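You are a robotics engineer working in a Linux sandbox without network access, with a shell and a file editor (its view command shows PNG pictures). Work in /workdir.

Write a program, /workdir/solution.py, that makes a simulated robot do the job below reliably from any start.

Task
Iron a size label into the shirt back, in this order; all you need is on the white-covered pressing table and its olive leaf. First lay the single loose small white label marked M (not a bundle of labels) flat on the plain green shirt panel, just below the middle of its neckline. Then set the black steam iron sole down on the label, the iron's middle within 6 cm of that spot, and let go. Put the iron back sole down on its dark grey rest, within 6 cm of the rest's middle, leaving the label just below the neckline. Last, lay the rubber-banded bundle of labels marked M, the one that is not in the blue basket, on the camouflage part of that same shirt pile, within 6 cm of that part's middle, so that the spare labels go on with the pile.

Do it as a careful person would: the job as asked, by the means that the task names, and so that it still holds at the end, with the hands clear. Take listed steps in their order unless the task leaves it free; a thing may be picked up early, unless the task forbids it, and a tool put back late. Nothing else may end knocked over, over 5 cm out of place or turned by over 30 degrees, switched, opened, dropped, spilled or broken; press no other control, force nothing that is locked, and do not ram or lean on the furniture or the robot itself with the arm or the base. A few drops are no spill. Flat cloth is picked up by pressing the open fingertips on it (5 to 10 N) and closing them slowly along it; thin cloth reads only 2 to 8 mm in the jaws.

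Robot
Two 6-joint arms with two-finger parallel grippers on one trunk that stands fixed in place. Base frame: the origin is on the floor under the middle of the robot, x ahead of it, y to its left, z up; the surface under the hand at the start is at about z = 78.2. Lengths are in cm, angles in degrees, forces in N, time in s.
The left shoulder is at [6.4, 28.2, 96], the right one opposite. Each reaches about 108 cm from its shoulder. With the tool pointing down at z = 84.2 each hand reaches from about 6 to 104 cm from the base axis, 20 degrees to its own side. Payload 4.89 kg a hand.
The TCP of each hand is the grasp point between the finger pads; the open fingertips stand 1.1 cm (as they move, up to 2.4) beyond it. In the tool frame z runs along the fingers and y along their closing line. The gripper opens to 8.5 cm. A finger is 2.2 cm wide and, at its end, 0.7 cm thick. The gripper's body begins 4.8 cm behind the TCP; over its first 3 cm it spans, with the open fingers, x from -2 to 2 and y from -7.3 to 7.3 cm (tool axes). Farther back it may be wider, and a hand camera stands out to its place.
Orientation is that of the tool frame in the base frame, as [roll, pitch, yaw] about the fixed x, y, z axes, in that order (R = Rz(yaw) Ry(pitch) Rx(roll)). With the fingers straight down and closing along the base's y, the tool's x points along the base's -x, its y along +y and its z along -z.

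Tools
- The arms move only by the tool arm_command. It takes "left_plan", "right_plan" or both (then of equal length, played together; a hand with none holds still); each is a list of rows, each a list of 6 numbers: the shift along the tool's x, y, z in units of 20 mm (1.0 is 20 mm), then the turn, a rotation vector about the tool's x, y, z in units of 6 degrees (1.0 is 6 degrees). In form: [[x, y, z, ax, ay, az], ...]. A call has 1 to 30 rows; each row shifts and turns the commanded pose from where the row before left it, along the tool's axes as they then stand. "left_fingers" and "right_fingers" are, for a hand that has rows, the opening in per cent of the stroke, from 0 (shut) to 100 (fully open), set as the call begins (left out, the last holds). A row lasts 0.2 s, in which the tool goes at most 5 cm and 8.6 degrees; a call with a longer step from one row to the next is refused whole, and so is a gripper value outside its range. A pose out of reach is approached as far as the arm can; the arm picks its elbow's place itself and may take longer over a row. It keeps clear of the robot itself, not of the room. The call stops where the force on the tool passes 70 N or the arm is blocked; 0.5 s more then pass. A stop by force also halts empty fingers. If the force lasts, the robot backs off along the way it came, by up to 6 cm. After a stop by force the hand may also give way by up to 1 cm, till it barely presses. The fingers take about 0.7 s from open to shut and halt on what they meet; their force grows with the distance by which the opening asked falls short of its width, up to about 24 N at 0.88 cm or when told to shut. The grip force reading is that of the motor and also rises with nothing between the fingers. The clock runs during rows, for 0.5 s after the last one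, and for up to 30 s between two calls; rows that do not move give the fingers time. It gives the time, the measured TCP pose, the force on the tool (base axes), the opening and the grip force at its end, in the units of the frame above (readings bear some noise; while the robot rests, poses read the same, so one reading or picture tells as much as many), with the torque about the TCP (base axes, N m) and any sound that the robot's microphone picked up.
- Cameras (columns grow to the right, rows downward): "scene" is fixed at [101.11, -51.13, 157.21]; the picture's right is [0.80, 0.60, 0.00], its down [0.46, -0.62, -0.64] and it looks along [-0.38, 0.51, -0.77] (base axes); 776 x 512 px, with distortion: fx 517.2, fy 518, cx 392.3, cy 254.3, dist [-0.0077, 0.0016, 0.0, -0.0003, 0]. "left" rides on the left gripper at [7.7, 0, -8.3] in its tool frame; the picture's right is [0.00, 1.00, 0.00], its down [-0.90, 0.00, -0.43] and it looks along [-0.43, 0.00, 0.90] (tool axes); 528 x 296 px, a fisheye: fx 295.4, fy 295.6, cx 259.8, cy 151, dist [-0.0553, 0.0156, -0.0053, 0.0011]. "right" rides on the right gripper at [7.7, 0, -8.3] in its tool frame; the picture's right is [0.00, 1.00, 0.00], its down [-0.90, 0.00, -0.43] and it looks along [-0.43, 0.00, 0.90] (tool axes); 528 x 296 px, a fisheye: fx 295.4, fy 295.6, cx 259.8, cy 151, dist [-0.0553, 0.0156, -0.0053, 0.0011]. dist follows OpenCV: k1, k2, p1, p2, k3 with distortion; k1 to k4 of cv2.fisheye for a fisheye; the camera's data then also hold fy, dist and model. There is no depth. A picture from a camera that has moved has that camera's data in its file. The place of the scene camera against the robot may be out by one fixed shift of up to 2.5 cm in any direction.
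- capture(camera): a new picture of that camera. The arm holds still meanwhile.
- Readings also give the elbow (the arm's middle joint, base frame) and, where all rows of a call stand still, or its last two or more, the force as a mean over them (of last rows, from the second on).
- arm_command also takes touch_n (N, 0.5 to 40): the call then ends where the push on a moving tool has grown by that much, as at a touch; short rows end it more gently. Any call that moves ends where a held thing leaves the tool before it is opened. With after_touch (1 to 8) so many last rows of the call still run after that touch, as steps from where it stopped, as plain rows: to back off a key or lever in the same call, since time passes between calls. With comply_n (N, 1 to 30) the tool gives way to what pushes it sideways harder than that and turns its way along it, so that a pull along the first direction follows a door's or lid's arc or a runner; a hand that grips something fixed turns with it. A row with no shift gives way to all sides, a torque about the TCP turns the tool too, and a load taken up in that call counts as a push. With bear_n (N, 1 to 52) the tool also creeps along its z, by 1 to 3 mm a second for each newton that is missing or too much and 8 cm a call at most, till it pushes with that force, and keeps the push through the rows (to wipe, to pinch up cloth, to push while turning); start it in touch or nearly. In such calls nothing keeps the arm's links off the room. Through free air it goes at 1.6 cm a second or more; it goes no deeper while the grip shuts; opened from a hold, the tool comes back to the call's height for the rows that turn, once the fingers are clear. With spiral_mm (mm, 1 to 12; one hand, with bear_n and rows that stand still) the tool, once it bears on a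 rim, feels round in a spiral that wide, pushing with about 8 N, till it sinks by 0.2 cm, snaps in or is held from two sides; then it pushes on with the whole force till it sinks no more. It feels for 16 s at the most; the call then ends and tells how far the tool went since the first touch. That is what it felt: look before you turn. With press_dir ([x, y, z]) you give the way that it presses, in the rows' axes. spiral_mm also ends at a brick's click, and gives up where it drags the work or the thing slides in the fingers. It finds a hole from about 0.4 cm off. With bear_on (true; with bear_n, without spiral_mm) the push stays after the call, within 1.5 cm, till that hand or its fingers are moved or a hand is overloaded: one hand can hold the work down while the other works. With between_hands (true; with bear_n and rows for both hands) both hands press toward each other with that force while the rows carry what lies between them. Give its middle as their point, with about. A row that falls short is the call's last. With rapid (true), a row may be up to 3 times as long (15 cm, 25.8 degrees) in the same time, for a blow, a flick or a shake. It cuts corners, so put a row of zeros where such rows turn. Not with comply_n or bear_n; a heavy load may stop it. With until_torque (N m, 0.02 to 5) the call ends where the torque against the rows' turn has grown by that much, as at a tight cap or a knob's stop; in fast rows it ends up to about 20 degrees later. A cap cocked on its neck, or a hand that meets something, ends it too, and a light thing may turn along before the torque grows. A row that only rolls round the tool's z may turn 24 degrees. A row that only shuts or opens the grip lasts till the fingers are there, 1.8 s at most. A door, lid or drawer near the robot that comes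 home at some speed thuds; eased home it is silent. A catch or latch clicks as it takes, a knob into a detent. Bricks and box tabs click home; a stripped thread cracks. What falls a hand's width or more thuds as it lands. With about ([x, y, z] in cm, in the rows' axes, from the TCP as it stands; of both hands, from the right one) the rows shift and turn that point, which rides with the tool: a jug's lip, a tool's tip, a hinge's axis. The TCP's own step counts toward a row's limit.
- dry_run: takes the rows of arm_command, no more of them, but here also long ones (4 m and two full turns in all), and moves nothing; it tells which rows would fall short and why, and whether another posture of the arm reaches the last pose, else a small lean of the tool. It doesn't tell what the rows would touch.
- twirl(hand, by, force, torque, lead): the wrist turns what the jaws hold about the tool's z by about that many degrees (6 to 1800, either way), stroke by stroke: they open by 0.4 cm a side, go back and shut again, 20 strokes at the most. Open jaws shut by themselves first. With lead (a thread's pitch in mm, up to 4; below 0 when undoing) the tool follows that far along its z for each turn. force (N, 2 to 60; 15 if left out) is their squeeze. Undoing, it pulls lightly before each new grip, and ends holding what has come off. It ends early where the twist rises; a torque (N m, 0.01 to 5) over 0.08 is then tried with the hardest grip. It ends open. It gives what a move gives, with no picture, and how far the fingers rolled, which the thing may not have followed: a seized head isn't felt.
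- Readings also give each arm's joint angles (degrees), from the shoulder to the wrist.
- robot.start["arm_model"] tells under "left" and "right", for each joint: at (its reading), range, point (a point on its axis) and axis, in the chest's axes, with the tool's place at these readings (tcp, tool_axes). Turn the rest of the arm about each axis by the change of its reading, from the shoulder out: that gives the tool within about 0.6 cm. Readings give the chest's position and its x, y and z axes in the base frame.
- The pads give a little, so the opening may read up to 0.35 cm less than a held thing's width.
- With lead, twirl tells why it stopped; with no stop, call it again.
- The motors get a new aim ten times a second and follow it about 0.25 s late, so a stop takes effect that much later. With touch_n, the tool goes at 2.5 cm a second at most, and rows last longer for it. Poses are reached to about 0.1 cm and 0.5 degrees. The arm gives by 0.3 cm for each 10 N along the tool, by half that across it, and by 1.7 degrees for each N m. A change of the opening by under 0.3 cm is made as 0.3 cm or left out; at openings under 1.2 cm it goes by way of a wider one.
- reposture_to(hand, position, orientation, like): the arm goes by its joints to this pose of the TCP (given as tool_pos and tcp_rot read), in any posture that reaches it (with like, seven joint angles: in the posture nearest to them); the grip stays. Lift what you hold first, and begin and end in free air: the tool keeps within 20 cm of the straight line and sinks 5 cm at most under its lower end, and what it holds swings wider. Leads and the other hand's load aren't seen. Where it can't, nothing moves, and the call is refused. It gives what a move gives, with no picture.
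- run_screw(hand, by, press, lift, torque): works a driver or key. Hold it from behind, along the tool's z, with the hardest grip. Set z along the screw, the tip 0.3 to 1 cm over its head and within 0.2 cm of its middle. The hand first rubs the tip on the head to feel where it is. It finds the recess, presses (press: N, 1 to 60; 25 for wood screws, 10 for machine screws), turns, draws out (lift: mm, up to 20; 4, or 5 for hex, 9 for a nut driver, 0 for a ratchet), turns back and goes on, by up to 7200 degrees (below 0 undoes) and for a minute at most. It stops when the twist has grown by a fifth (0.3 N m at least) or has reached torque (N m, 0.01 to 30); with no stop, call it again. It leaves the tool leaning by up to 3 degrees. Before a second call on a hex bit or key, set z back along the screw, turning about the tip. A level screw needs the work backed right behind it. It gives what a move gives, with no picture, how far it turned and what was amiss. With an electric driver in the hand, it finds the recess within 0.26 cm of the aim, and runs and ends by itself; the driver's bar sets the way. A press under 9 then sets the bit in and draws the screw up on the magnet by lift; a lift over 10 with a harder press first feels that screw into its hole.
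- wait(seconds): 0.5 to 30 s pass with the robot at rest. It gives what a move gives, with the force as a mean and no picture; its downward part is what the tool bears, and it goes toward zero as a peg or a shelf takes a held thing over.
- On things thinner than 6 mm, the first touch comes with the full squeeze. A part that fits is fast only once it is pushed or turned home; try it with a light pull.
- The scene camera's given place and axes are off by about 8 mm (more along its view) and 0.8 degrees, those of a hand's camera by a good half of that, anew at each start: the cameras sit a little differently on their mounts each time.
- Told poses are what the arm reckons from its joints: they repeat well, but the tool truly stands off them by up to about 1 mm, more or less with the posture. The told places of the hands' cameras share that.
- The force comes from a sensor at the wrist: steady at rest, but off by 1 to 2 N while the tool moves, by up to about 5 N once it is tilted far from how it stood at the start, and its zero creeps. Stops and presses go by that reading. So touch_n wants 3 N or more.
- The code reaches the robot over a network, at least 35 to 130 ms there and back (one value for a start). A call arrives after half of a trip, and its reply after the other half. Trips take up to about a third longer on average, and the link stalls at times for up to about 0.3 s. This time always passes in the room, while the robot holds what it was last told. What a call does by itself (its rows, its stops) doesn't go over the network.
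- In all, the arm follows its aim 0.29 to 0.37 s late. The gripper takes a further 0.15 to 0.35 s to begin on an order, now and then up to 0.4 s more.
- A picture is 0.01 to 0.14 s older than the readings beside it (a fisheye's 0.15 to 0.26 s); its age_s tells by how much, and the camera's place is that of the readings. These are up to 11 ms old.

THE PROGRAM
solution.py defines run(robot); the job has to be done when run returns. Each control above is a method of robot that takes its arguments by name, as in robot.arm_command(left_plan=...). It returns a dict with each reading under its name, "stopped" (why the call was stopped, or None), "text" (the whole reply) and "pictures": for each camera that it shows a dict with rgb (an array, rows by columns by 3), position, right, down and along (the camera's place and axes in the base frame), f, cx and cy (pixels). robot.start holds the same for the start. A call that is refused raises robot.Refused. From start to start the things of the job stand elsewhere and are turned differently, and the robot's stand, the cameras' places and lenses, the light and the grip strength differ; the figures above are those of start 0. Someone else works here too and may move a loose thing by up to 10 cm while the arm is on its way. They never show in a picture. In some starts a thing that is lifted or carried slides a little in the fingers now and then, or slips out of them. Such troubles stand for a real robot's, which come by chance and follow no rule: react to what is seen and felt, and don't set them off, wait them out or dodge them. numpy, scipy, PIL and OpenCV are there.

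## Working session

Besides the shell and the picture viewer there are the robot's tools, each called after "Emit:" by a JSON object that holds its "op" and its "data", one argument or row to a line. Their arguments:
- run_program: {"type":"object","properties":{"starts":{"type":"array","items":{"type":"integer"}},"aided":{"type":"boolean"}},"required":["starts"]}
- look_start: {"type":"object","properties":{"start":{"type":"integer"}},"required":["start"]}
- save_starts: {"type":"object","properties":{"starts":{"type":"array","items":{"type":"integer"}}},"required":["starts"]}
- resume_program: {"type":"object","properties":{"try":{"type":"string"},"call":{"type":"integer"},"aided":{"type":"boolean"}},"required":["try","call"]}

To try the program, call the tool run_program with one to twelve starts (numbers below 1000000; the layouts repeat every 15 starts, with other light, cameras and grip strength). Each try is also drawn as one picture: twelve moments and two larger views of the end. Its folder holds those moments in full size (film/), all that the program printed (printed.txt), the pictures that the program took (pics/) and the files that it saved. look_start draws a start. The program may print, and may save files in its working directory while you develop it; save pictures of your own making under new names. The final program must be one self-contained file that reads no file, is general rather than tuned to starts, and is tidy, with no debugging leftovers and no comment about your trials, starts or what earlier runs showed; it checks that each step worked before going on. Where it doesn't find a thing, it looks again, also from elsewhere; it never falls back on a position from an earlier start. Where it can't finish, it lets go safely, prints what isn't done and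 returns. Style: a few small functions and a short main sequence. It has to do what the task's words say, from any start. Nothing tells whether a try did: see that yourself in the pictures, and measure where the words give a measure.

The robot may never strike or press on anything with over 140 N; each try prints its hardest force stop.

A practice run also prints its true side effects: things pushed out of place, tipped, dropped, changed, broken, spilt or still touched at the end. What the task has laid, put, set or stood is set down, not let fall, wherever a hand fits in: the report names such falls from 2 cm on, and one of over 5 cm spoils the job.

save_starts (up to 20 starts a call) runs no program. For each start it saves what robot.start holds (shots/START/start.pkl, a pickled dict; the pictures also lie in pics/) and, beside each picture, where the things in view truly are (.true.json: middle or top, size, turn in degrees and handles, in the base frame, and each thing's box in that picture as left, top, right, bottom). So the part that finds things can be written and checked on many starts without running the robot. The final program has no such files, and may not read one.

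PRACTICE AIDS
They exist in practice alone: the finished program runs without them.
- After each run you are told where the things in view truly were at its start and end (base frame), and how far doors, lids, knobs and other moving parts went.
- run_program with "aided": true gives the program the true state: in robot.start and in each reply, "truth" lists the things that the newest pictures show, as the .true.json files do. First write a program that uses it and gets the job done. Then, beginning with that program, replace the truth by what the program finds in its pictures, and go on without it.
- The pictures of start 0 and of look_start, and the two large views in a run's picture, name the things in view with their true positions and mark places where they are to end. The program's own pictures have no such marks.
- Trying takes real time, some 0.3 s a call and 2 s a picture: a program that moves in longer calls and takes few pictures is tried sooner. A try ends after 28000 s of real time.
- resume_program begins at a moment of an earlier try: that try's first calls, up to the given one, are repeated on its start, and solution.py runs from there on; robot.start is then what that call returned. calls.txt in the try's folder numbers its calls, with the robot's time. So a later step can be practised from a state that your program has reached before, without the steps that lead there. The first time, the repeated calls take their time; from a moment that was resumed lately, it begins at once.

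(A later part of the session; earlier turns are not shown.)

```bash
cd /workdir && ls && ls runs | tail -20 && wc dev/main.py && cat dev/main.py
```

```text
dev
pics
runs
shots
solution.py
start0
truth.py
004_start2
004_start3
004_start4
005_start4
006_start4
007_start4
009_start21
009_start33
009_start35
009_start37
009_start8
010_start8
011_start8
012_start8
013_start100
013_start101
013_start102
013_start103
013_start104
013_start109
  611  3304 26776 dev/main.py
"""Iron a size label into the shirt back, then lay the spare labels on the pile.

Lengths are in cm, angles in degrees, forces in N; places are in the base frame.
Things are found with the hand cameras, and looked at again before each grasp and after each step.
"""
from collections import namedtuple
from itertools import product

import cv2
import numpy as np
from scipy.ndimage import map_coordinates
from scipy.optimize import minimize
from scipy.spatial.transform import Rotation

TABLE = 78.0            # heights: the pressing table and its leaf,
PILE = 78.2             # the shirt pile,
REST = 79.1             # the iron's rest
STROKE = 8.5            # the gripper's full opening
TIP = 2.4               # nearly shut fingertips stand this far beyond the TCP
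RIGHT_ARM_BASE = (6.0, -42.0)
TRIES = 6

LABEL_LENGTH = 5.8
PINCH = 3.6             # opening at which both fingertips stand on the label
BELOW_NECK = 4.5        # the label's middle, from the neckline
BUNDLE_WIDTH = 3.0
BUNDLE_HEIGHT = 1.6
HANDLE_WIDTH = 3.2
HANDLE_HEIGHT = 12.6    # the handle's axis over the sole
BALANCE = (-1.3, 0.0)   # the point of the handle at which the iron hangs level
IRON_MIDDLE = (2.7, -1.6)   # from the handle's middle, ahead and to the left
DETOUR = 18.0           # the iron returns this far behind its place on the rest

# Looks from above: light (1) and dark (-1) boxes, as back, front, right and left edges about the middle;
# they lie so high over what the thing stands on, and must fit with the least score given (1 is perfect).
Pattern = namedtuple("Pattern", "height least boxes")
REST_PATTERN = Pattern(0.0, 0.5, [
    (-1, -12.4, -11.0, -6.0, 6.0), (-1, 11.0, 12.4, -6.0, 6.0),     # its rim
    (-1, -11.0, 11.0, -7.2, -5.8), (-1, -11.0, 11.0, 5.8, 7.2),
    (1, 12.4, 13.8, -6.5, 0.0), (1, -4.0, 11.0, -8.6, -7.2)])       # paper that the iron does not hide
IRON_PATTERN = Pattern(HANDLE_HEIGHT, 0.58, [
    (1, -10.2, -9.4, -0.8, 0.5), (-1, -10.8, -5.6, -2.2, 2.2),      # the heel with its sticker
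    (-1, -5.0, 5.0, -1.4, 1.6), (-1, 5.3, 8.2, -1.4, 1.6),          # the handle and its nose
    (1, 8.6, 9.6, -1.4, 1.6), (1, 7.2, 8.4, -2.6, -1.6), (1, 7.2, 8.4, 1.8, 2.8)])

# Places over which a hand hovers to search; together they cover the leaf and the table.
LEAF_VIEWS = [(45, 15), (45, -15), (45, 45), (35, -28), (35, 2), (66, 30), (66, 8)]
SHIRT_VIEWS = [(64, 21), (68, 11), (62, 31), (72, 24), (56, 14), (66, 42)]
IRON_VIEWS = [(78, -18), (84, -8), (84, -28), (70, -10), (78, 5), (76, 22)]

Place = namedtuple("Place", "xy yaw z")
Tag = namedtuple("Tag", "xy yaw length width banded")
Shirt = namedtuple("Shirt", "spot yaw camouflage")


class Unfinished(Exception):
    """A step cannot be done."""


# ---------------------------------------------------------------- geometry

def turn(vector, yaw):
    """The plane vector(s) turned by yaw."""
    c, s = np.cos(np.radians(yaw)), np.sin(np.radians(yaw))
    return np.asarray(vector, float) @ np.array([[c, s], [-s, c]])


def heading(vector):
    return float(np.degrees(np.arctan2(vector[1], vector[0])))


def wrap(angle, period=360.0):
    return (angle + period / 2) % period - period / 2


def gap(a, b):
    return float(np.hypot(a[0] - b[0], a[1] - b[1]))


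def at(xy, z):
    """Plane point(s) lifted to the height z."""
    xy = np.asarray(xy, float)[..., :2]
    return np.concatenate([xy, np.full(xy.shape[:-1] + (1,), z)], axis=-1)


def down(yaw=0.0, lean=0.0):
    """Fingers down and closing across yaw; a positive lean tips them forward along yaw."""
    return Rotation.from_euler("ZY", [yaw, 180.0 - lean], degrees=True)


def rows_between(pos, rot, to_pos, to_rot, step, swing=8.0):
    """Rows that lead straight from one pose to another, by at most step and swing each."""
    shift, twist = to_pos - pos, (rot.inv() * to_rot).as_rotvec(degrees=True)
    count = int(np.ceil(max(np.linalg.norm(shift) / step, np.linalg.norm(twist) / swing, 1)))
    frames = rot * Rotation.from_rotvec(np.outer(np.arange(count) / count, twist), degrees=True)
    return [[*map(float, row / 2), *map(float, twist / count / 6)] for row in frames.inv().apply(shift / count)]


# ---------------------------------------------------------------- pictures

def project(picture, points):
    """Pixels (column, row) of base-frame points in a hand camera's fisheye picture."""
    ray = np.asarray(points, float) - picture["position"]
    x, y, z = (ray @ picture[axis] for axis in ("right", "down", "along"))
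    radius = np.hypot(x, y) + 1e-9
    angle = np.minimum(np.arctan2(radius, z), 1.5)
    scale = angle * np.polyval([*picture["dist"][::-1], 1.0], angle ** 2) / radius
    return np.stack([picture["f"] * x * scale + picture["cx"],
                     picture["fy"] * y * scale + picture["cy"]], axis=-1)


def sample(image, picture, points):
    pixels = project(picture, points)
    return map_coordinates(image, [pixels[..., 1], pixels[..., 0]], order=1, mode="nearest")


def mount_error(picture, pos, rot):
    """The camera's shift on its mount (tool axes), found from the outline of the open fingertips."""
    shade = np.log(cv2.GaussianBlur(picture["rgb"][..., 1].astype(np.float32), (0, 0), 1.2) + 20)
    edges = [((1.1, 4.3, 1.1), (1.1, 4.9, 1.1), (0, 0, 1)),
             ((1.0, 4.25, 1.1), (-1.0, 4.25, 1.1), (0, -0.7, 0.7)),
             ((-1.1, 4.25, 1.0), (-1.1, 4.25, -2.0), (0, -1, 0))]
    line = np.concatenate([np.linspace(a, b, 10) for a, b, _ in edges])
    out = np.repeat([0.1 * np.array(n) for _, _, n in edges], 10, axis=0)
    outer, inner = (pos + rot.apply(np.vstack([p, p * (1, -1, 1)])) for p in (line + out, line - out))

    def cost(shift):
        moved = rot.apply(shift)[..., None, :]
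        return np.mean(sample(shade, picture, inner - moved) - sample(shade, picture, outer - moved), axis=-1)

    shifts = np.array(list(product(np.arange(-1.0, 1.01, 0.125), repeat=3)))
    best = shifts[np.argmin(cost(shifts))]
    simplex = np.vstack([best, best + 0.1 * np.eye(3)])
    return minimize(cost, best, method="Nelder-Mead", options={"initial_simplex": simplex}).x


def free_pixels(picture, pos, rot):
    """Mask of the pixels that the hand's own open fingers do not cover."""
    free = np.ones(picture["rgb"].shape[:2], np.uint8)
    for side in (1, -1):
        pad = product((-1.3, 1.3), (side * 4.05, side * 5.6), (-4.5, 1.3))
        corners = np.array([*pad, (1.3, side * 8.5, -2.0), (-1.3, side * 8.5, -4.5)])
        cv2.fillConvexPoly(free, cv2.convexHull(project(picture, pos + rot.apply(corners)).astype(np.int32)), 0)
    return free


class TopView:
    """A white-balanced picture laid flat on the plane z; columns run along x, rows along y."""

    def __init__(self, picture, centre, reach, z, cell):
        self.cell = cell
        steps = cell * np.arange(-int(reach / cell), int(reach / cell) + 1)
        self.xy = np.asarray(centre[:2], float) + np.stack(np.meshgrid(steps, steps), axis=-1)
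        rgb = picture["rgb"].astype(np.float32)
        white = rgb[rgb[..., 2] >= np.percentile(rgb[..., 2], 99.7)].mean(axis=0)
        pixels = project(picture, at(self.xy, z)).astype(np.float32)
        self.seen = cv2.remap(picture["free"], pixels, None, cv2.INTER_NEAREST) > 0
        flat = cv2.remap(rgb / white, pixels, None, cv2.INTER_LINEAR, borderMode=cv2.BORDER_REPLICATE)
        self.red, self.green, self.blue = cv2.split(flat)
        soft = cv2.GaussianBlur(flat, (0, 0), 1.5)
        self.cloth = self.seen & (soft[..., 2] < 0.8 * soft[..., 1])

    def shape(self, mask, operation, size):
        """A morphological operation with a disc of the given diameter."""
        across = int(size / self.cell) | 1
        disc = cv2.getStructuringElement(cv2.MORPH_ELLIPSE, (across, across))
        return cv2.morphologyEx(mask.astype(np.uint8), operation, disc) > 0

    def blobs(self, mask, least, most=np.inf):
        """Connected parts of a mask with an area (cm^2) in the range, largest first."""
        _, index, stats, _ = cv2.connectedComponentsWithStats(mask.astype(np.uint8))
        areas = stats[:, cv2.CC_STAT_AREA] * self.cell ** 2
        return [index == i for i in np.argsort(-areas) if i and least <= areas[i] <= most]

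    def ring(self, blob, near, far):
        return self.shape(blob, cv2.MORPH_DILATE, 2 * far) & ~self.shape(blob, cv2.MORPH_DILATE, 2 * near)

    def box(self, mask):
        """Middle, direction of the long side, length and width of a mask."""
        middle, (length, width), yaw = cv2.minAreaRect(self.xy[mask].astype(np.float32))
        if length < width:
            length, width, yaw = width, length, yaw + 90
        return np.array(middle), wrap(yaw, 180), length, width


# ---------------------------------------------------------------- things in a picture

def tags_in(picture, centre, reach, banded):
    """Loose labels or banded bundles (small white oblongs on cloth), nearest to centre first."""
    view = TopView(picture, centre, reach, TABLE + (BUNDLE_HEIGHT if banded else 0.1), 0.08 if reach < 20 else 0.2)
    white = view.seen & (view.blue > 0.42) & (view.blue > 0.83 * view.green)
    pale = view.shape(white, cv2.MORPH_CLOSE, 1.0)
    small = pale & ~view.shape(view.shape(pale, cv2.MORPH_OPEN, 5.0), cv2.MORPH_DILATE, 0.6)
    tags = []
    for blob in view.blobs(view.shape(small, cv2.MORPH_OPEN, 1.2), 4.0, 32.0):
        if view.cloth[view.ring(blob, 0.5, 1.5)].mean() < 0.5 or not view.seen[view.ring(blob, 0.1, 0.4)].all():
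            continue
        xy, yaw, length, width = view.box(white & view.shape(blob, cv2.MORPH_DILATE, 0.6))
        if length < 8.5 and width < 5.0:
            tags.append(Tag(xy, yaw, length, width, has_band(view, xy, yaw)))
    return sorted((tag for tag in tags if tag.banded == banded), key=lambda tag: gap(tag.xy, centre))


def has_band(view, xy, yaw):
    """Whether an orange stripe, the rubber band, runs across a tag's middle."""
    local = turn(view.xy - xy, -yaw)
    warmth = (view.red - view.blue) / (view.red + view.blue + 0.2)
    stripes = [warmth[(abs(local[..., 0] - u) < 0.15) & (abs(local[..., 1]) < 0.9)].mean()
               for u in np.arange(-1.3, 1.31, 0.1)]
    return bool(max(stripes) - np.percentile(stripes, 30) > 0.04)


def shirt_in(picture, centre):
    """The label's spot below the neckline, the way the neck opens, and the camouflage part's middle."""
    view = TopView(picture, centre, 55.0, PILE, 0.25)
    hue = cv2.GaussianBlur((view.red - view.green) / (view.red + view.green + 0.1), (0, 0), 1.5)
    dappled = cv2.blur(abs(hue - cv2.blur(hue, (25, 25))) * view.seen, (17, 17)) > 0.007
    patterned = view.blobs(view.shape(view.shape(dappled, cv2.MORPH_CLOSE, 3.0), cv2.MORPH_OPEN, 7.0), 600, 1600)
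    plain = view.blobs(view.shape(view.cloth & (view.green > 0.45), cv2.MORPH_OPEN, 2.0), 300)
    if not patterned or not plain:
        return None
    camouflage = view.xy[patterned[0]].mean(axis=0)
    outlines, _ = cv2.findContours(plain[0].astype(np.uint8), cv2.RETR_EXTERNAL, cv2.CHAIN_APPROX_NONE)
    hull = cv2.fillConvexPoly(np.zeros(hue.shape, np.uint8), cv2.convexHull(np.vstack(outlines)), 1) > 0
    bare = view.seen & ~view.cloth & (view.blue > 0.5)
    for notch in view.blobs(view.shape(hull & ~plain[0], cv2.MORPH_OPEN, 1.0), 20.0, 110.0):
        xy, yaw, length, depth = view.box(notch)
        away = heading(xy - camouflage)
        yaw = away + wrap(yaw + 90 - away, 180)
        if 10 < length < 22 and 2.5 < depth < 8 and abs(yaw - away) < 25 and bare[notch].mean() > 0.7:
            return Shirt(xy - turn((depth / 2 + BELOW_NECK, 0), yaw), yaw, camouflage)
    return None


def pattern_in(picture, near, pattern):
    """The place about near at which all boxes of a pattern fit, or None."""
    place = near._replace(yaw=0.0)
    for cell, span, turns in ((0.2, 22.0, np.arange(-180, 180, 2.0)), (0.08, 0.8, np.arange(-3, 3.1, 0.5))):
        view = TopView(picture, place.xy, span + 16.0, near.z + pattern.height, cell)
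        lightness = np.where(view.seen, np.clip((view.green - 0.5) * 6, -1, 1), 0).astype(np.float32)
        score, yaw, shift = max(fit_pattern(lightness, cell, span, pattern, yaw) for yaw in place.yaw + turns)
        place = Place(place.xy + turn(shift, yaw), wrap(yaw), near.z)
    return place if score > pattern.least else None


def fit_pattern(lightness, cell, span, pattern, yaw):
    """Score, yaw and shift (along the pattern's axes) of its best fit about the middle of a top view."""
    middle, steps = len(lightness) // 2, int(span / cell)
    spin = cv2.getRotationMatrix2D((middle, middle), yaw, 1.0)
    sums = cv2.integral(cv2.warpAffine(lightness, spin, lightness.shape))
    fits = []
    for sign, *box in pattern.boxes:
        back, front, right, left = (int(round(edge / cell + 0.5)) + middle - steps for edge in box)
        a, b, c, d = (sums[v:v + 2 * steps + 1, u:u + 2 * steps + 1] for v in (right, left) for u in (back, front))
        fits.append(sign * (a - b - c + d) / ((front - back) * (left - right)))
    score = (np.mean(fits, axis=0) + np.min(fits, axis=0)) / 2
    row, column = np.unravel_index(score.argmax(), score.shape)
    return score.max(), yaw, ((column - steps) * cell, (row - steps) * cell)


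# ---------------------------------------------------------------- the hands

class Hand:
    """One arm with its gripper and camera; it sends its partner aside before it looks at anything."""

    def __init__(self, robot, side):
        self.robot, self.side = robot, side
        self.aside = np.array([48.0, 53.0 if side == "left" else -53.0, 110.0])
        self.partner = self.mount = None
        self.note(robot.start)

    def note(self, reply):
        self.pos = np.array(reply[f"{self.side}_tool_pos"], float)
        self.rot = Rotation.from_euler("xyz", reply[f"{self.side}_tcp_rot"], degrees=True)
        self.load = -float(reply[f"{self.side}_force"][2])
        self.opening = float(reply[f"{self.side}_grip_width"])
        self.stopped = reply.get("stopped")

    def play(self, rows, opening=None, **options):
        if opening is not None:
            options[f"{self.side}_fingers"] = 100 * opening / STROKE
        self.note(self.robot.arm_command(**{f"{self.side}_plan": rows}, **options))

    def stay(self, rows, **options):
        self.play([[0.0] * 6] * rows, **options)

    def move(self, pos, rot=None, step=4.0, **options):
        """Go straight to a pose; tells whether the hand got there."""
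        rows = rows_between(self.pos, self.rot, pos, self.rot if rot is None else rot, step)
        for first in range(0, len(rows), 30):
            self.play(rows[first:first + 30], **options)
            if self.stopped:
                return False
        return np.linalg.norm(self.pos - pos) < 1.2

    def rise(self, by, **options):
        return self.move(self.pos + (0, 0, by), **options)

    def touch(self, z, force):
        """Sink gently till something pushes back, at most to the height z."""
        self.move(at(self.pos, z), step=0.3, touch_n=force)

    def reaches(self, *poses):
        path = [(self.pos, self.rot), *poses]
        rows = [rows_between(*a, *b, step=np.inf, swing=np.inf)[0] for a, b in zip(path, path[1:])]
        return "every row is in reach" in self.robot.dry_run(**{f"{self.side}_plan": rows})["text"]

    def park(self):
        if np.linalg.norm(self.pos - self.aside) > 3.0:
            if self.pos[2] < 100.0:
                self.move(at(self.pos, 102.0))
            self.move(self.aside, down(), opening=STROKE)

    def look(self, pos, rot):
        """A picture from the given pose, with the camera's true place and the fingers' mask."""
        self.partner.park()
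        if self.pos[2] < 98.0 and gap(self.pos, pos) > 15.0:
            self.move(at(self.pos, 100.0))
        self.move(pos, rot, opening=STROKE)
        self.stay(2)
        picture = dict(self.robot.capture(camera=self.side)["pictures"][self.side])
        if self.mount is None:
            self.mount = mount_error(picture, self.pos, self.rot)
        picture["position"] = picture["position"] + self.rot.apply(self.mount)
        picture["free"] = free_pixels(picture, self.pos, self.rot)
        return picture


# ---------------------------------------------------------------- searching

def find_shirt(hand):
    for xy in SHIRT_VIEWS:
        shirt = shirt_in(hand.look(at(xy, TABLE + 38), down(0, -10)), xy)
        if shirt:
            return shirt
    raise Unfinished("the shirt's neckline is not in sight")


def grasp_yaw(tag):
    """The fingers close along a label and across a bundle."""
    return wrap(tag.yaw + (0 if tag.banded else 90), 180)


def inspect_tag(hand, xy, banded, yaw=0.0):
    """The label or bundle near xy, seen from right above it, or None."""
    tag = None
    for _ in range(3):
        tags = tags_in(hand.look(at(xy, TABLE + 11), down(yaw)), xy, 16.0, banded)
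        if not tags:
            return None
        tag = tags[0]
        if gap(tag.xy, xy) < 2.0:
            break
        xy = tag.xy
    return tag


def find_tag(hand, banded, near=None):
    """The loose label or the banded bundle: first near where it should be, then all over the cloth."""
    tag = None if near is None else inspect_tag(hand, near, banded)
    if tag:
        return tag
    for xy in sorted(LEAF_VIEWS, key=lambda xy: (xy[1] > 0) != (hand.side == "left")):
        scout = hand if (xy[1] > 0) == (hand.side == "left") else hand.partner
        for seen in tags_in(scout.look(at(xy, TABLE + 38), down(0, -20)), xy, 50.0, banded):
            if hand.reaches((at(seen.xy, TABLE + 11), down())):
                tag = inspect_tag(hand, seen.xy, banded, grasp_yaw(seen))
                if tag:
                    return tag
    raise Unfinished(f"the {'bundle' if banded else 'label'} is not in sight or not in reach")


def view_pattern(hand, near, pattern, backs):
    """Look for a pattern from above and behind near, from up to two of the distances in backs."""
    poses = [(at(near.xy - turn((back, 0), near.yaw), TABLE + 31), down(near.yaw, max(back - 4, 0)))
             for back in backs]
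    for pose in [pose for pose in poses if hand.reaches(pose)][:2]:
        place = pattern_in(hand.look(*pose), near, pattern)
        if place:
            return place
    return None


def view_iron(hand, near):
    return view_pattern(hand, near, IRON_PATTERN, (3, 8, 13, 17, 21))


def find_iron(hand, near=None):
    """The middle of the iron's handle and the way its nose points."""
    for guess in ([near] if near else []) + [Place(np.array(xy, float), 0.0, REST) for xy in IRON_VIEWS]:
        iron = view_iron(hand, guess)
        if iron:
            return (gap(iron.xy, guess.xy) > 3.0 and view_iron(hand, iron)) or iron
    raise Unfinished("the iron is not in sight")


# ---------------------------------------------------------------- the label

def spread_label(hand):
    """Lower the pinched label till it touches, and open the fingers along it while they press."""
    hand.touch(TABLE + 1.0, 3)
    hand.stay(3, bear_n=5)
    hand.stay(5, opening=PINCH, bear_n=5)
    hand.rise(5.0, step=1.0)


def carry_label(hand, label, shirt):
    """Pinch the label up and spread it out on its spot; returns where the hand ended."""
    hand.move(at(label.xy, TABLE + TIP + 1.2), down(grasp_yaw(label)), opening=PINCH)
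    hand.touch(TABLE + 0.5, 4)
    hand.stay(3, bear_n=7)
    hand.stay(5, opening=0, bear_n=7)
    if hand.rise(2.0, step=0.7) and hand.opening > 0.06:
        hand.move(at(shirt.spot, hand.pos[2]), down(wrap(shirt.yaw, 180)), step=3.0)
    if hand.opening > 0.06:
        spread_label(hand)
    else:
        hand.rise(5.0)
    return hand.pos[:2]


def smooth_label(hand, label):
    """Press the fold out of the label with the fingertips: the middle, then both ends."""
    for along in (0.0, -1.7, 1.7):
        hand.move(at(label.xy + turn((along, 0), label.yaw), PILE + TIP + 2.0), down(label.yaw), opening=0.8)
        hand.touch(TABLE + 1.0, 6)
        hand.stay(3, bear_n=8)
        hand.rise(2.4, step=1.0)
    hand.rise(4.0)


def lies_flat(label):
    return label.length > LABEL_LENGTH - 0.6 and label.width > 2.4


def lay_label(hand, shirt, near=None):
    smoothed = False
    for _ in range(TRIES + 2):
        label = find_tag(hand, False, near)
        if gap(label.xy, shirt.spot) > 2.5:
            near, smoothed = carry_label(hand, label, shirt), False
        elif smoothed and lies_flat(label):
            return label
        else:
            smooth_label(hand, label)
            near, smoothed = label.xy, True
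    raise Unfinished("the label does not lie flat below the neckline")


# ---------------------------------------------------------------- the iron

def holds(hand, width):
    return abs(hand.opening - width) < 0.55


def handle_place(middle, yaw, z):
    """Where the handle is when the iron stands with its middle at the given point."""
    return Place(middle - turn(IRON_MIDDLE, yaw), yaw, z)


def middle_of(iron):
    return iron.xy + turn(IRON_MIDDLE, iron.yaw)


def grip_point(iron):
    return at(iron.xy + turn(BALANCE, iron.yaw), iron.z + HANDLE_HEIGHT - 0.6)


def least_lean(hand, *places):
    """The least forward lean of the hand with which it can hold the iron over all these places."""
    for lean in range(0, 31, 5):
        if hand.reaches(*((grip_point(p) + at(turn((1.0, 0), p.yaw), 4.0), down(p.yaw, lean)) for p in places)):
            return lean
    raise Unfinished("the iron cannot be carried that far")


def unload(hand, empty):
    """Lower the iron till its whole weight rests on what is under it."""
    hand.touch(hand.pos[2] - 6.0, 12)
    for _ in range(8):
        hand.stay(2)
        if hand.load - empty < 2.5:
            break
        hand.rise(-min(0.03 * (hand.load - empty) + 0.05, 0.5), step=0.3)


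def way_to(iron, target):
    """The places that the iron passes. Its stiff leads lie across the empty rest and would shove it
    along, so on the way back the iron first draws them off behind it."""
    across = turn(iron.xy - target.xy, -target.yaw)[1]
    if target.z < REST or across < 14.0:
        return [target]
    return [*(Place(target.xy + turn((-DETOUR, side), target.yaw), target.yaw - 10, REST)
              for side in (across - 7.0, 0.0)), target]


def carry_iron(hand, iron, target):
    """Carry the iron low by its handle, set it down at target and let go; returns where it was left."""
    lean = least_lean(hand, iron, target)
    grip, rot = grip_point(iron), down(iron.yaw, lean)
    hand.move(grip - rot.apply((0, 0, 8)), rot, opening=7.5)
    hand.stay(2)
    empty = hand.load
    if hand.move(grip, step=1.5, touch_n=10):
        hand.stay(5, opening=0)
        height = REST + HANDLE_HEIGHT + 2.0
        if holds(hand, HANDLE_WIDTH) and hand.move(at(grip, height), step=0.5):
            for place in way_to(iron, target):
                if hand.load - empty < 12 or not hand.move(at(grip_point(place), height), down(place.yaw, lean), 2.0):
                    break
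        if holds(hand, HANDLE_WIDTH) and hand.load - empty > 6:
            unload(hand, empty)
    yaw = heading(hand.rot.apply((-1, 0, 0)))
    left = Place(hand.pos[:2] - turn(BALANCE, yaw), yaw, min(iron, target, key=lambda p: gap(p.xy, hand.pos)).z)
    hand.stay(5, opening=7.5)
    hand.move(hand.pos - hand.rot.apply((0, 0, 10)))
    return left


def iron_label(hand, iron, label):
    """Stand the iron on the label, pointing away from the arm's shoulder, and see that it is there."""
    target = handle_place(label.xy, heading(label.xy - RIGHT_ARM_BASE), PILE)
    for _ in range(TRIES):
        iron = find_iron(hand, carry_iron(hand, iron, target))
        if gap(iron.xy, target.xy) < 2.2:
            return iron
    raise Unfinished("the iron does not stand on the label")


def find_rest(hand, near):
    """The middle of the rest, empty or under the iron, or None."""
    for yaw in (0.0, 25.0, -25.0):
        rest = view_pattern(hand, near._replace(yaw=near.yaw + yaw), REST_PATTERN, (6, 11, 16))
        if rest:
            return rest._replace(yaw=near.yaw + wrap(rest.yaw - near.yaw, 180))
    return None


def put_iron_back(hand, iron, home):
    """Stand the iron on the rest that it left from home, and see that it is there."""
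    rest = home._replace(xy=middle_of(home))
    rest = find_rest(hand, rest) or rest
    iron = find_iron(hand, iron)
    for _ in range(TRIES):
        left = carry_iron(hand, iron, handle_place(rest.xy, rest.yaw, REST))
        rest = find_rest(hand, rest)
        if not rest:
            break
        iron = find_iron(hand, left)
        if gap(middle_of(iron), rest.xy) < 2.8:
            return
    raise Unfinished("the iron is not seen on its rest")


# ---------------------------------------------------------------- the bundle

def carry_bundle(hand, bundle, goal):
    """Take the bundle by its sides and set it down at goal, keeping low over the cloth."""
    hand.move(at(bundle.xy, TABLE + TIP + 2.5), down(grasp_yaw(bundle)), opening=5.5)
    hand.touch(TABLE + 1.0, 4)
    if hand.pos[2] < TABLE + TIP + 0.7:
        hand.rise(0.7)
        hand.stay(4, opening=BUNDLE_WIDTH - 1.0)
        height = hand.pos[2] + 1.9
        for xy in (bundle.xy, (bundle.xy[0], goal[1]), goal):
            if not (holds(hand, BUNDLE_WIDTH) and hand.move(at(xy, height), step=3.0)):
                break
        if holds(hand, BUNDLE_WIDTH):
            hand.touch(TABLE + 1.0, 4)
        hand.stay(4, opening=5.5)
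    hand.rise(6.0, step=2.0)
    return hand.pos[:2]


def lay_bundle(hand, goal):
    near = None
    for _ in range(TRIES):
        bundle = find_tag(hand, True, near)
        if gap(bundle.xy, goal) < 3.0:
            return
        near = carry_bundle(hand, bundle, goal)
    raise Unfinished("the bundle does not lie on the camouflage part")


# ---------------------------------------------------------------- the job

def run(robot):
    left, right = Hand(robot, "left"), Hand(robot, "right")
    left.partner, right.partner = right, left
    steps = ["laying the label", "ironing it", "putting the iron back", "laying the bundle"]
    try:
        shirt = find_shirt(left)
        label = lay_label(left, shirt)
        steps.pop(0)

        home = find_iron(right)
        iron = iron_label(right, home, label)
        steps.pop(0)

        put_iron_back(right, iron, home)
        shirt = find_shirt(left)
        label = find_tag(left, False, label.xy)
        if gap(label.xy, shirt.spot) > 4.0:
            raise Unfinished("the label has left its spot")
        steps.pop(0)

        lay_bundle(right, shirt.camouflage)
    except (Unfinished, robot.Refused) as problem:
        print(f"Not done: {', '.join(steps)} ({problem})")
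    left.park()
    right.park()
```

```bash
cd /workdir && cat dev/hook.py && cat dev/rep.py && cat dev/show.py
```

```text
# ---- development hooks
import pickle as _pk
def _log(*a):
    with open('log.txt','a') as f: f.write(' '.join(map(str,a))+'\n')
np.set_printoptions(precision=2,suppress=True)
_n=[0]
def _wrapf(name):
    f=globals()[name]
    def g(*a,**k):
        r=f(*a,**k); _log('##',name,r); return r
    globals()[name]=g
for _name in 'tags_in shirt_in pattern_in least_lean mount_error carry_iron find_rest carry_label carry_bundle'.split(): _wrapf(_name)
_fit=fit_pattern; _best=[0]
def fit_pattern(l,cell,*a):
    r=_fit(l,cell,*a)
    if cell<.1: _best[0]=max(_best[0],r[0])
    return r
_pin=pattern_in
def pattern_in(*a):
    _best[0]=-1; r=_pin(*a); _log('## score %.2f'%_best[0]); return r
_play=Hand.play
def _p(s,rows,opening=None,**o):
    rb=s.robot
    class W:
        def arm_command(_,**k):
            s._r=rb.arm_command(**k); return s._r
    s.robot=W()
    try: _play(s,rows,opening,**o)
    finally: s.robot=rb
    L=s._r;h=s.side
    _log(L['time'],h[0],len(rows),opening,o,L[h+'_tool_pos'],L[h+'_tcp_rot'],'F',L[h+'_force'],'T',L[h+'_ft_torque'],'w',L[h+'_grip_width'],L[h+'_finger_force'],(L['stopped'] or '')[:110],[l[:150] for l in L['text'].split('\n') if l!=L['stopped'] and not l.startswith(('left_','right_','time','chest','left joints','right joints'))] or '')
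Hand.play=_p
_look=Hand.look
def _l(s,pos,rot):
    p=_look(s,pos,rot); _n[0]+=1; _pk.dump({'pictures':{s.side:p}},open('v%02d.pkl'%_n[0],'wb')); _log('## look',_n[0]); return p
Hand.look=_l
import sys,glob,re
for d in sys.argv[1:]:
    print('==',d,open(d+'/printed.txt').read()[-300:])
    for l in open(d+'/log.txt'):
        l=l.strip()
        if l.startswith('## look') or 'mount' in l: continue
        if l.startswith('##'):
            l=re.sub(r'np.float64|array|xy=|yaw=|length=|width=|banded=|[()\[\]]|Place|Tag|Shirt|camouflage=|spot=','',l[3:])
            l=re.sub(r'(\d+\.\d)\d+(e-\d+)?',r'\1',l); l=re.sub(r'[ ,]+',' ',l)
            print(l.replace('pattern_in','pat').replace('tags_in','tag'),end=' | ')
        elif ('stopped' in l and 'as much as was asked' not in l) or "['" in l:
            print('\n  !!',l[:16],l[l.index(' w '):][:220])
    print()
import sys,pickle,glob,numpy as np
from PIL import Image, ImageDraw
def sheet(ims,names,out,cols=2,scale=1.5):
    ims=[i.resize((int(i.width*scale),int(i.height*scale)),Image.LANCZOS) for i in ims]
    w=max(i.width for i in ims);h=max(i.height for i in ims)
    W=Image.new('RGB',(w*cols,h*((len(ims)+cols-1)//cols)))
    for k,(i,n) in enumerate(zip(ims,names)):
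        ImageDraw.Draw(i).text((3,3),n,fill=(255,0,0))
        W.paste(i,(w*(k%cols),h*(k//cols)))
    W.save(out)
if __name__=='__main__':
    out,cols,scale=sys.argv[1],int(sys.argv[2]),float(sys.argv[3])
    ims=[];names=[]
    for f in sys.argv[4:]:
        if f.endswith('.pkl'):
            r=pickle.load(open(f,'rb'))
            for c,p in r['pictures'].items(): ims.append(Image.fromarray(p['rgb']));names.append(f[-30:])
        else: ims.append(Image.open(f).convert('RGB'));names.append(f[-34:])
    sheet(ims,names,out,cols,scale)
```

```bash
cd /workdir && awk '$1+0>130 && $1+0<185 || /^##/' runs/013_start109/log.txt | cut -c1-260 | tail -75 | head -60; ls runs/013_start109; cat runs/013_start109/printed.txt
```

```text
## tags_in [Tag(xy=array([43.02, 14.82]), yaw=-48.012752532958984, length=5.827426910400391, width=2.901822805404663, banded=False)]
## carry_label [85.26 26.95]
## look 4
## tags_in [Tag(xy=array([85.62, 26.52]), yaw=-86.18595957756042, length=5.475844383239746, width=3.129054546356201, banded=False)]
## look 5
## tags_in [Tag(xy=array([85.51, 26.49]), yaw=-86.63362193107605, length=5.740664482116699, width=2.9689810276031494, banded=False)]
## mount_error [0.45 0.3  0.7 ]
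## look 6
## pattern_in Place(xy=array([ 83.6, -13.6]), yaw=np.float64(16.5), z=79.1)
## score 0.79
## look 7
## pattern_in Place(xy=array([ 83.44, -13.74]), yaw=np.float64(16.5), z=79.1)
## score 0.81
## least_lean 30
## carry_iron Place(xy=array([82.31, 25.86]), yaw=40.80000000000002, z=78.2)
## look 8
## pattern_in Place(xy=array([82.8, 25.9]), yaw=np.float64(40.5), z=78.2)
## score 0.86
## look 9
## pattern_in Place(xy=array([ 86.03, -16.18]), yaw=np.float64(8.0), z=79.1)
## score 0.89
## find_rest Place(xy=array([ 86.03, -16.18]), yaw=np.float64(8.0), z=79.1)
## look 10
## pattern_in Place(xy=array([82.8, 25.9]), yaw=np.float64(41.0), z=78.2)
## score 0.85
## least_lean 30
131.2 r 8 None {} [81.99, 24.92, 93.52] [179.8, 29.8, -139.6] F [-0.7, -3.7, -20.9] T [0.18, -0.03, -0.16] w 3.2 26.4  
134.5 r 13 None {} [59.37, 15.68, 93.67] [-180.0, 30.0, 178.9] F [0.3, -1.0, -21.7] T [0.08, -0.13, 0.38] w 3.2 27.0  
138.6 r 17 None {} [63.57, -17.47, 93.72] [-179.8, 30.2, 177.5] F [-0.3, 0.7, -21.0] T [0.07, 0.01, 0.1] w 3.2 26.8  
142.2 r 10 None {} [81.88, -15.18, 93.78] [179.5, 29.9, -172.3] F [-1.1, -0.9, -21.4] T [0.13, 0.04, -0.04] w 3.2 26.8  
144.4 r 20 None {'touch_n': 12} [81.9, -15.14, 92.44] [179.5, 30.0, -172.2] F [0.0, 0.4, -18.8] T [0.09, 0.08, -0.03] w 3.2 26.6 stopped in row 8 (right hand): the force on the tool changed by as much as was asked; the commanded pose now l 
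145.5 r 2 None {} [81.9, -15.15, 92.44] [179.5, 29.9, -172.2] F [-1.1, -0.2, -20.3] T [0.07, 0.03, -0.04] w 3.2 27.0  
146.6 r 2 None {} [81.9, -15.08, 92.33] [179.7, 30.1, -172.1] F [1.6, 1.2, -13.7] T [0.01, 0.09, -0.01] w 3.2 26.6  
147.7 r 2 None {} [81.9, -15.08, 92.33] [179.7, 30.1, -172.1] F [1.7, 1.1, -13.3] T [0.02, 0.14, 0.0] w 3.2 26.7  
148.8 r 2 None {} [81.99, -14.93, 92.23] [179.7, 30.4, -172.1] F [3.6, 3.1, -6.6] T [0.02, 0.14, 0.0] w 3.2 27.1  
149.8 r 2 None {} [81.99, -14.93, 92.23] [179.7, 30.4, -172.1] F [3.6, 3.1, -7.1] T [0.04, 0.1, 0.01] w 3.2 26.3  
150.7 r 1 None {} [81.98, -14.94, 92.2] [179.6, 30.6, -172.1] F [4.5, 4.7, -2.8] T [0.09, 0.07, 0.01] w 3.2 27.3  
151.8 r 2 None {} [81.98, -14.94, 92.19] [179.6, 30.6, -172.1] F [4.7, 4.8, -2.7] T [0.08, 0.07, 0.01] w 3.2 26.9  
152.7 r 1 None {} [82.07, -14.9, 92.08] [179.6, 30.7, -172.1] F [5.1, 4.8, -2.2] T [0.08, 0.07, 0.04] w 3.2 26.7  
153.8 r 2 None {} [82.07, -14.89, 92.07] [179.6, 30.7, -172.1] F [5.1, 5.1, -2.4] T [0.06, 0.04, 0.01] w 3.2 26.8  
154.7 r 1 None {} [82.04, -14.91, 92.04] [179.6, 30.7, -172.1] F [5.1, 5.1, -1.0] T [0.08, 0.0, 0.04] w 3.2 26.7  
155.8 r 2 None {} [82.05, -14.89, 92.02] [179.6, 30.7, -172.0] F [5.4, 5.3, -1.5] T [0.04, 0.03, 0.03] w 3.2 26.9  
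159.8 r 5 7.5 {} [82.01, -14.9, 92.02] [179.5, 30.3, -172.2] F [-0.9, -0.1, 0.5] T [0.05, -0.09, 0.01] w 7.48 0.0  
161.1 r 3 None {} [76.89, -15.85, 99.54] [179.7, 30.1, -172.1] F [-0.3, -0.6, 0.2] T [0.12, -0.04, 0.03] w 7.48 0.0  
## carry_iron Place(xy=array([ 83.34, -14.71]), yaw=7.999999999999992, z=79.1)
162.7 r 4 8.5 {} [80.14, -17.05, 109.02] [-179.9, 1.9, -171.9] F [-0.2, -0.2, 0.0] T [0.02, -0.03, -0.03] w 8.48 0.0  
163.8 r 2 None {} [80.13, -17.05, 108.99] [-179.9, 1.8, -171.9] F [-0.5, -0.1, 0.0] T [0.01, -0.07, -0.03] w 8.48 0.1  
## look 11
## pattern_in Place(xy=array([ 85.75, -16.22]), yaw=np.float64(8.5), z=79.1)
## score 0.80
## find_rest Place(xy=array([ 85.75, -16.22]), yaw=np.float64(8.5), z=79.1)
165.4 r 1 8.5 {} [80.31, -15.23, 109.04] [-180.0, 0.1, -172.0] F [-0.6, -0.3, 0.2] T [0.04, -0.1, 0.0] w 8.48 0.0  
166.4 r 2 None {} [80.33, -15.22, 109.04] [179.9, 0.1, -171.9] F [-0.2, -0.5, 0.4] T [0.06, -0.05, -0.01] w 8.48 0.0  
## look 12
## pattern_in Place(xy=array([ 83.42, -14.7 ]), yaw=np.float64(7.5), z=79.1)
## score 0.78
170.1 r 13 8.5 {} [47.8, -52.82, 109.96] [179.7, 0.1, 179.8] F [0.0, 0.0, 0.0] T [0.0, 0.0, 0.0] w 8.48 0.1  
172.8 l 10 8.5 {} [64.02, 20.99, 115.96] [179.8, -9.9, -179.8] F [0.0, 1.0, -0.5] T [-0.14, 0.03, 0.03] w 8.52 0.1  
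173.9 l 2 None {} [64.0, 21.0, 115.97] [-180.0, -9.9, -179.8] F [-0.3, 0.8, -0.6] T [-0.12, 0.0, 0.03] w 8.52 0.0  
## look 13
calls.txt
film
film.png
log.txt
pics
printed.txt
solution.py
v01.pkl
v02.pkl
v03.pkl
v04.pkl
v05.pkl
v06.pkl
v07.pkl
v08.pkl
v09.pkl
v10.pkl
v11.pkl
v12.pkl
v13.pkl
v14.pkl
v15.pkl
v16.pkl
v17.pkl
```

```bash
cd /workdir && awk '$1+0>95 && $1+0<133' runs/013_start109/log.txt | cut -c1-200 | grep -v '^##'; ls runs/013_start109/film
```

```text
96.4 r 20 None {'touch_n': 12} [81.33, 25.02, 90.93] [-179.9, 30.2, -139.1] F [-0.3, -1.4, -14.5] T [0.0, 0.09, -0.01] w 3.2 26.7 stopped in row 13 (right hand): the force on the tool changed by as mu
97.5 r 2 None {} [81.34, 25.03, 90.93] [-179.9, 30.2, -139.1] F [-0.9, -2.1, -17.0] T [0.02, 0.08, 0.0] w 3.2 26.7  
98.6 r 2 None {} [81.32, 25.0, 90.91] [-179.9, 30.5, -139.1] F [-0.1, -0.6, -5.9] T [0.07, 0.1, -0.02] w 3.2 26.9  
99.7 r 2 None {} [81.31, 24.99, 90.9] [180.0, 30.5, -139.2] F [1.2, -0.4, -4.0] T [0.17, 0.02, 0.01] w 3.2 26.5  
100.5 r 1 None {} [81.31, 25.0, 90.88] [180.0, 30.5, -139.2] F [-0.1, -0.9, 0.7] T [0.13, 0.02, -0.02] w 3.2 26.8  
101.6 r 2 None {} [81.33, 25.01, 90.88] [-180.0, 30.8, -139.2] F [0.9, 0.1, 1.2] T [0.24, -0.23, -0.04] w 3.2 26.6  
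105.8 r 5 7.5 {} [81.25, 24.92, 90.82] [-180.0, 30.5, -139.2] F [-1.0, -1.7, 1.1] T [0.18, -0.11, 0.03] w 7.52 0.1  
107.0 r 3 None {} [77.51, 21.76, 98.8] [-180.0, 30.5, -139.2] F [-1.0, -1.5, 0.3] T [0.18, -0.14, 0.0] w 7.52 0.1  
109.0 r 4 8.5 {} [69.46, 14.76, 109.07] [180.0, 13.1, -139.2] F [-0.4, -0.6, 0.1] T [0.07, -0.07, -0.03] w 8.52 0.1  
110.2 r 2 None {} [69.46, 14.79, 109.05] [-180.0, 12.9, -139.2] F [-0.6, -0.4, 0.6] T [0.05, -0.08, -0.03] w 8.52 0.0  
113.3 r 9 8.5 {} [80.73, -16.21, 109.06] [179.8, 2.2, -163.5] F [-0.8, 0.0, 0.3] T [0.01, -0.12, -0.02] w 8.52 0.1  
114.4 r 2 None {} [80.75, -16.21, 109.07] [-180.0, 2.2, -163.5] F [0.0, 0.0, 0.1] T [0.0, -0.02, -0.02] w 8.52 0.1  
117.8 r 9 8.5 {} [69.82, 14.93, 108.96] [-179.9, 12.8, -139.4] F [-1.0, -0.5, 0.9] T [0.05, -0.14, -0.03] w 8.52 0.1  
118.9 r 2 None {} [69.83, 14.91, 108.95] [-179.9, 12.7, -139.3] F [-1.0, -0.8, 0.4] T [0.1, -0.15, -0.02] w 8.52 0.1  
121.4 r 5 7.5 {} [78.83, 22.38, 97.12] [-180.0, 29.8, -139.2] F [-1.0, -2.1, 0.8] T [0.24, -0.12, 0.04] w 7.52 0.1  
122.5 r 2 None {} [78.84, 22.36, 97.14] [-180.0, 30.0, -139.2] F [-0.7, -1.9, 0.4] T [0.23, -0.12, 0.04] w 7.52 0.2  
126.4 r 6 None {'touch_n': 10} [81.86, 25.03, 90.16] [-180.0, 29.9, -139.2] F [-0.2, -1.3, 0.9] T [0.13, -0.01, 0.05] w 7.52 0.2  
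128.9 r 5 0 {} [81.75, 25.15, 90.2] [179.9, 29.9, -139.2] F [-3.1, 0.5, 1.2] T [0.23, -0.11, 0.02] w 3.2 26.4  
131.2 r 8 None {} [81.99, 24.92, 93.52] [179.8, 29.8, -139.6] F [-0.7, -3.7, -20.9] T [0.18, -0.03, -0.16] w 3.2 26.4  
00_0s.png
01_17s.png
02_35s.png
03_47s.png
04_63s.png
05_83s.png
06_102s.png
07_119s.png
08_142s.png
09_160s.png
10_189s.png
11_219s.png
```

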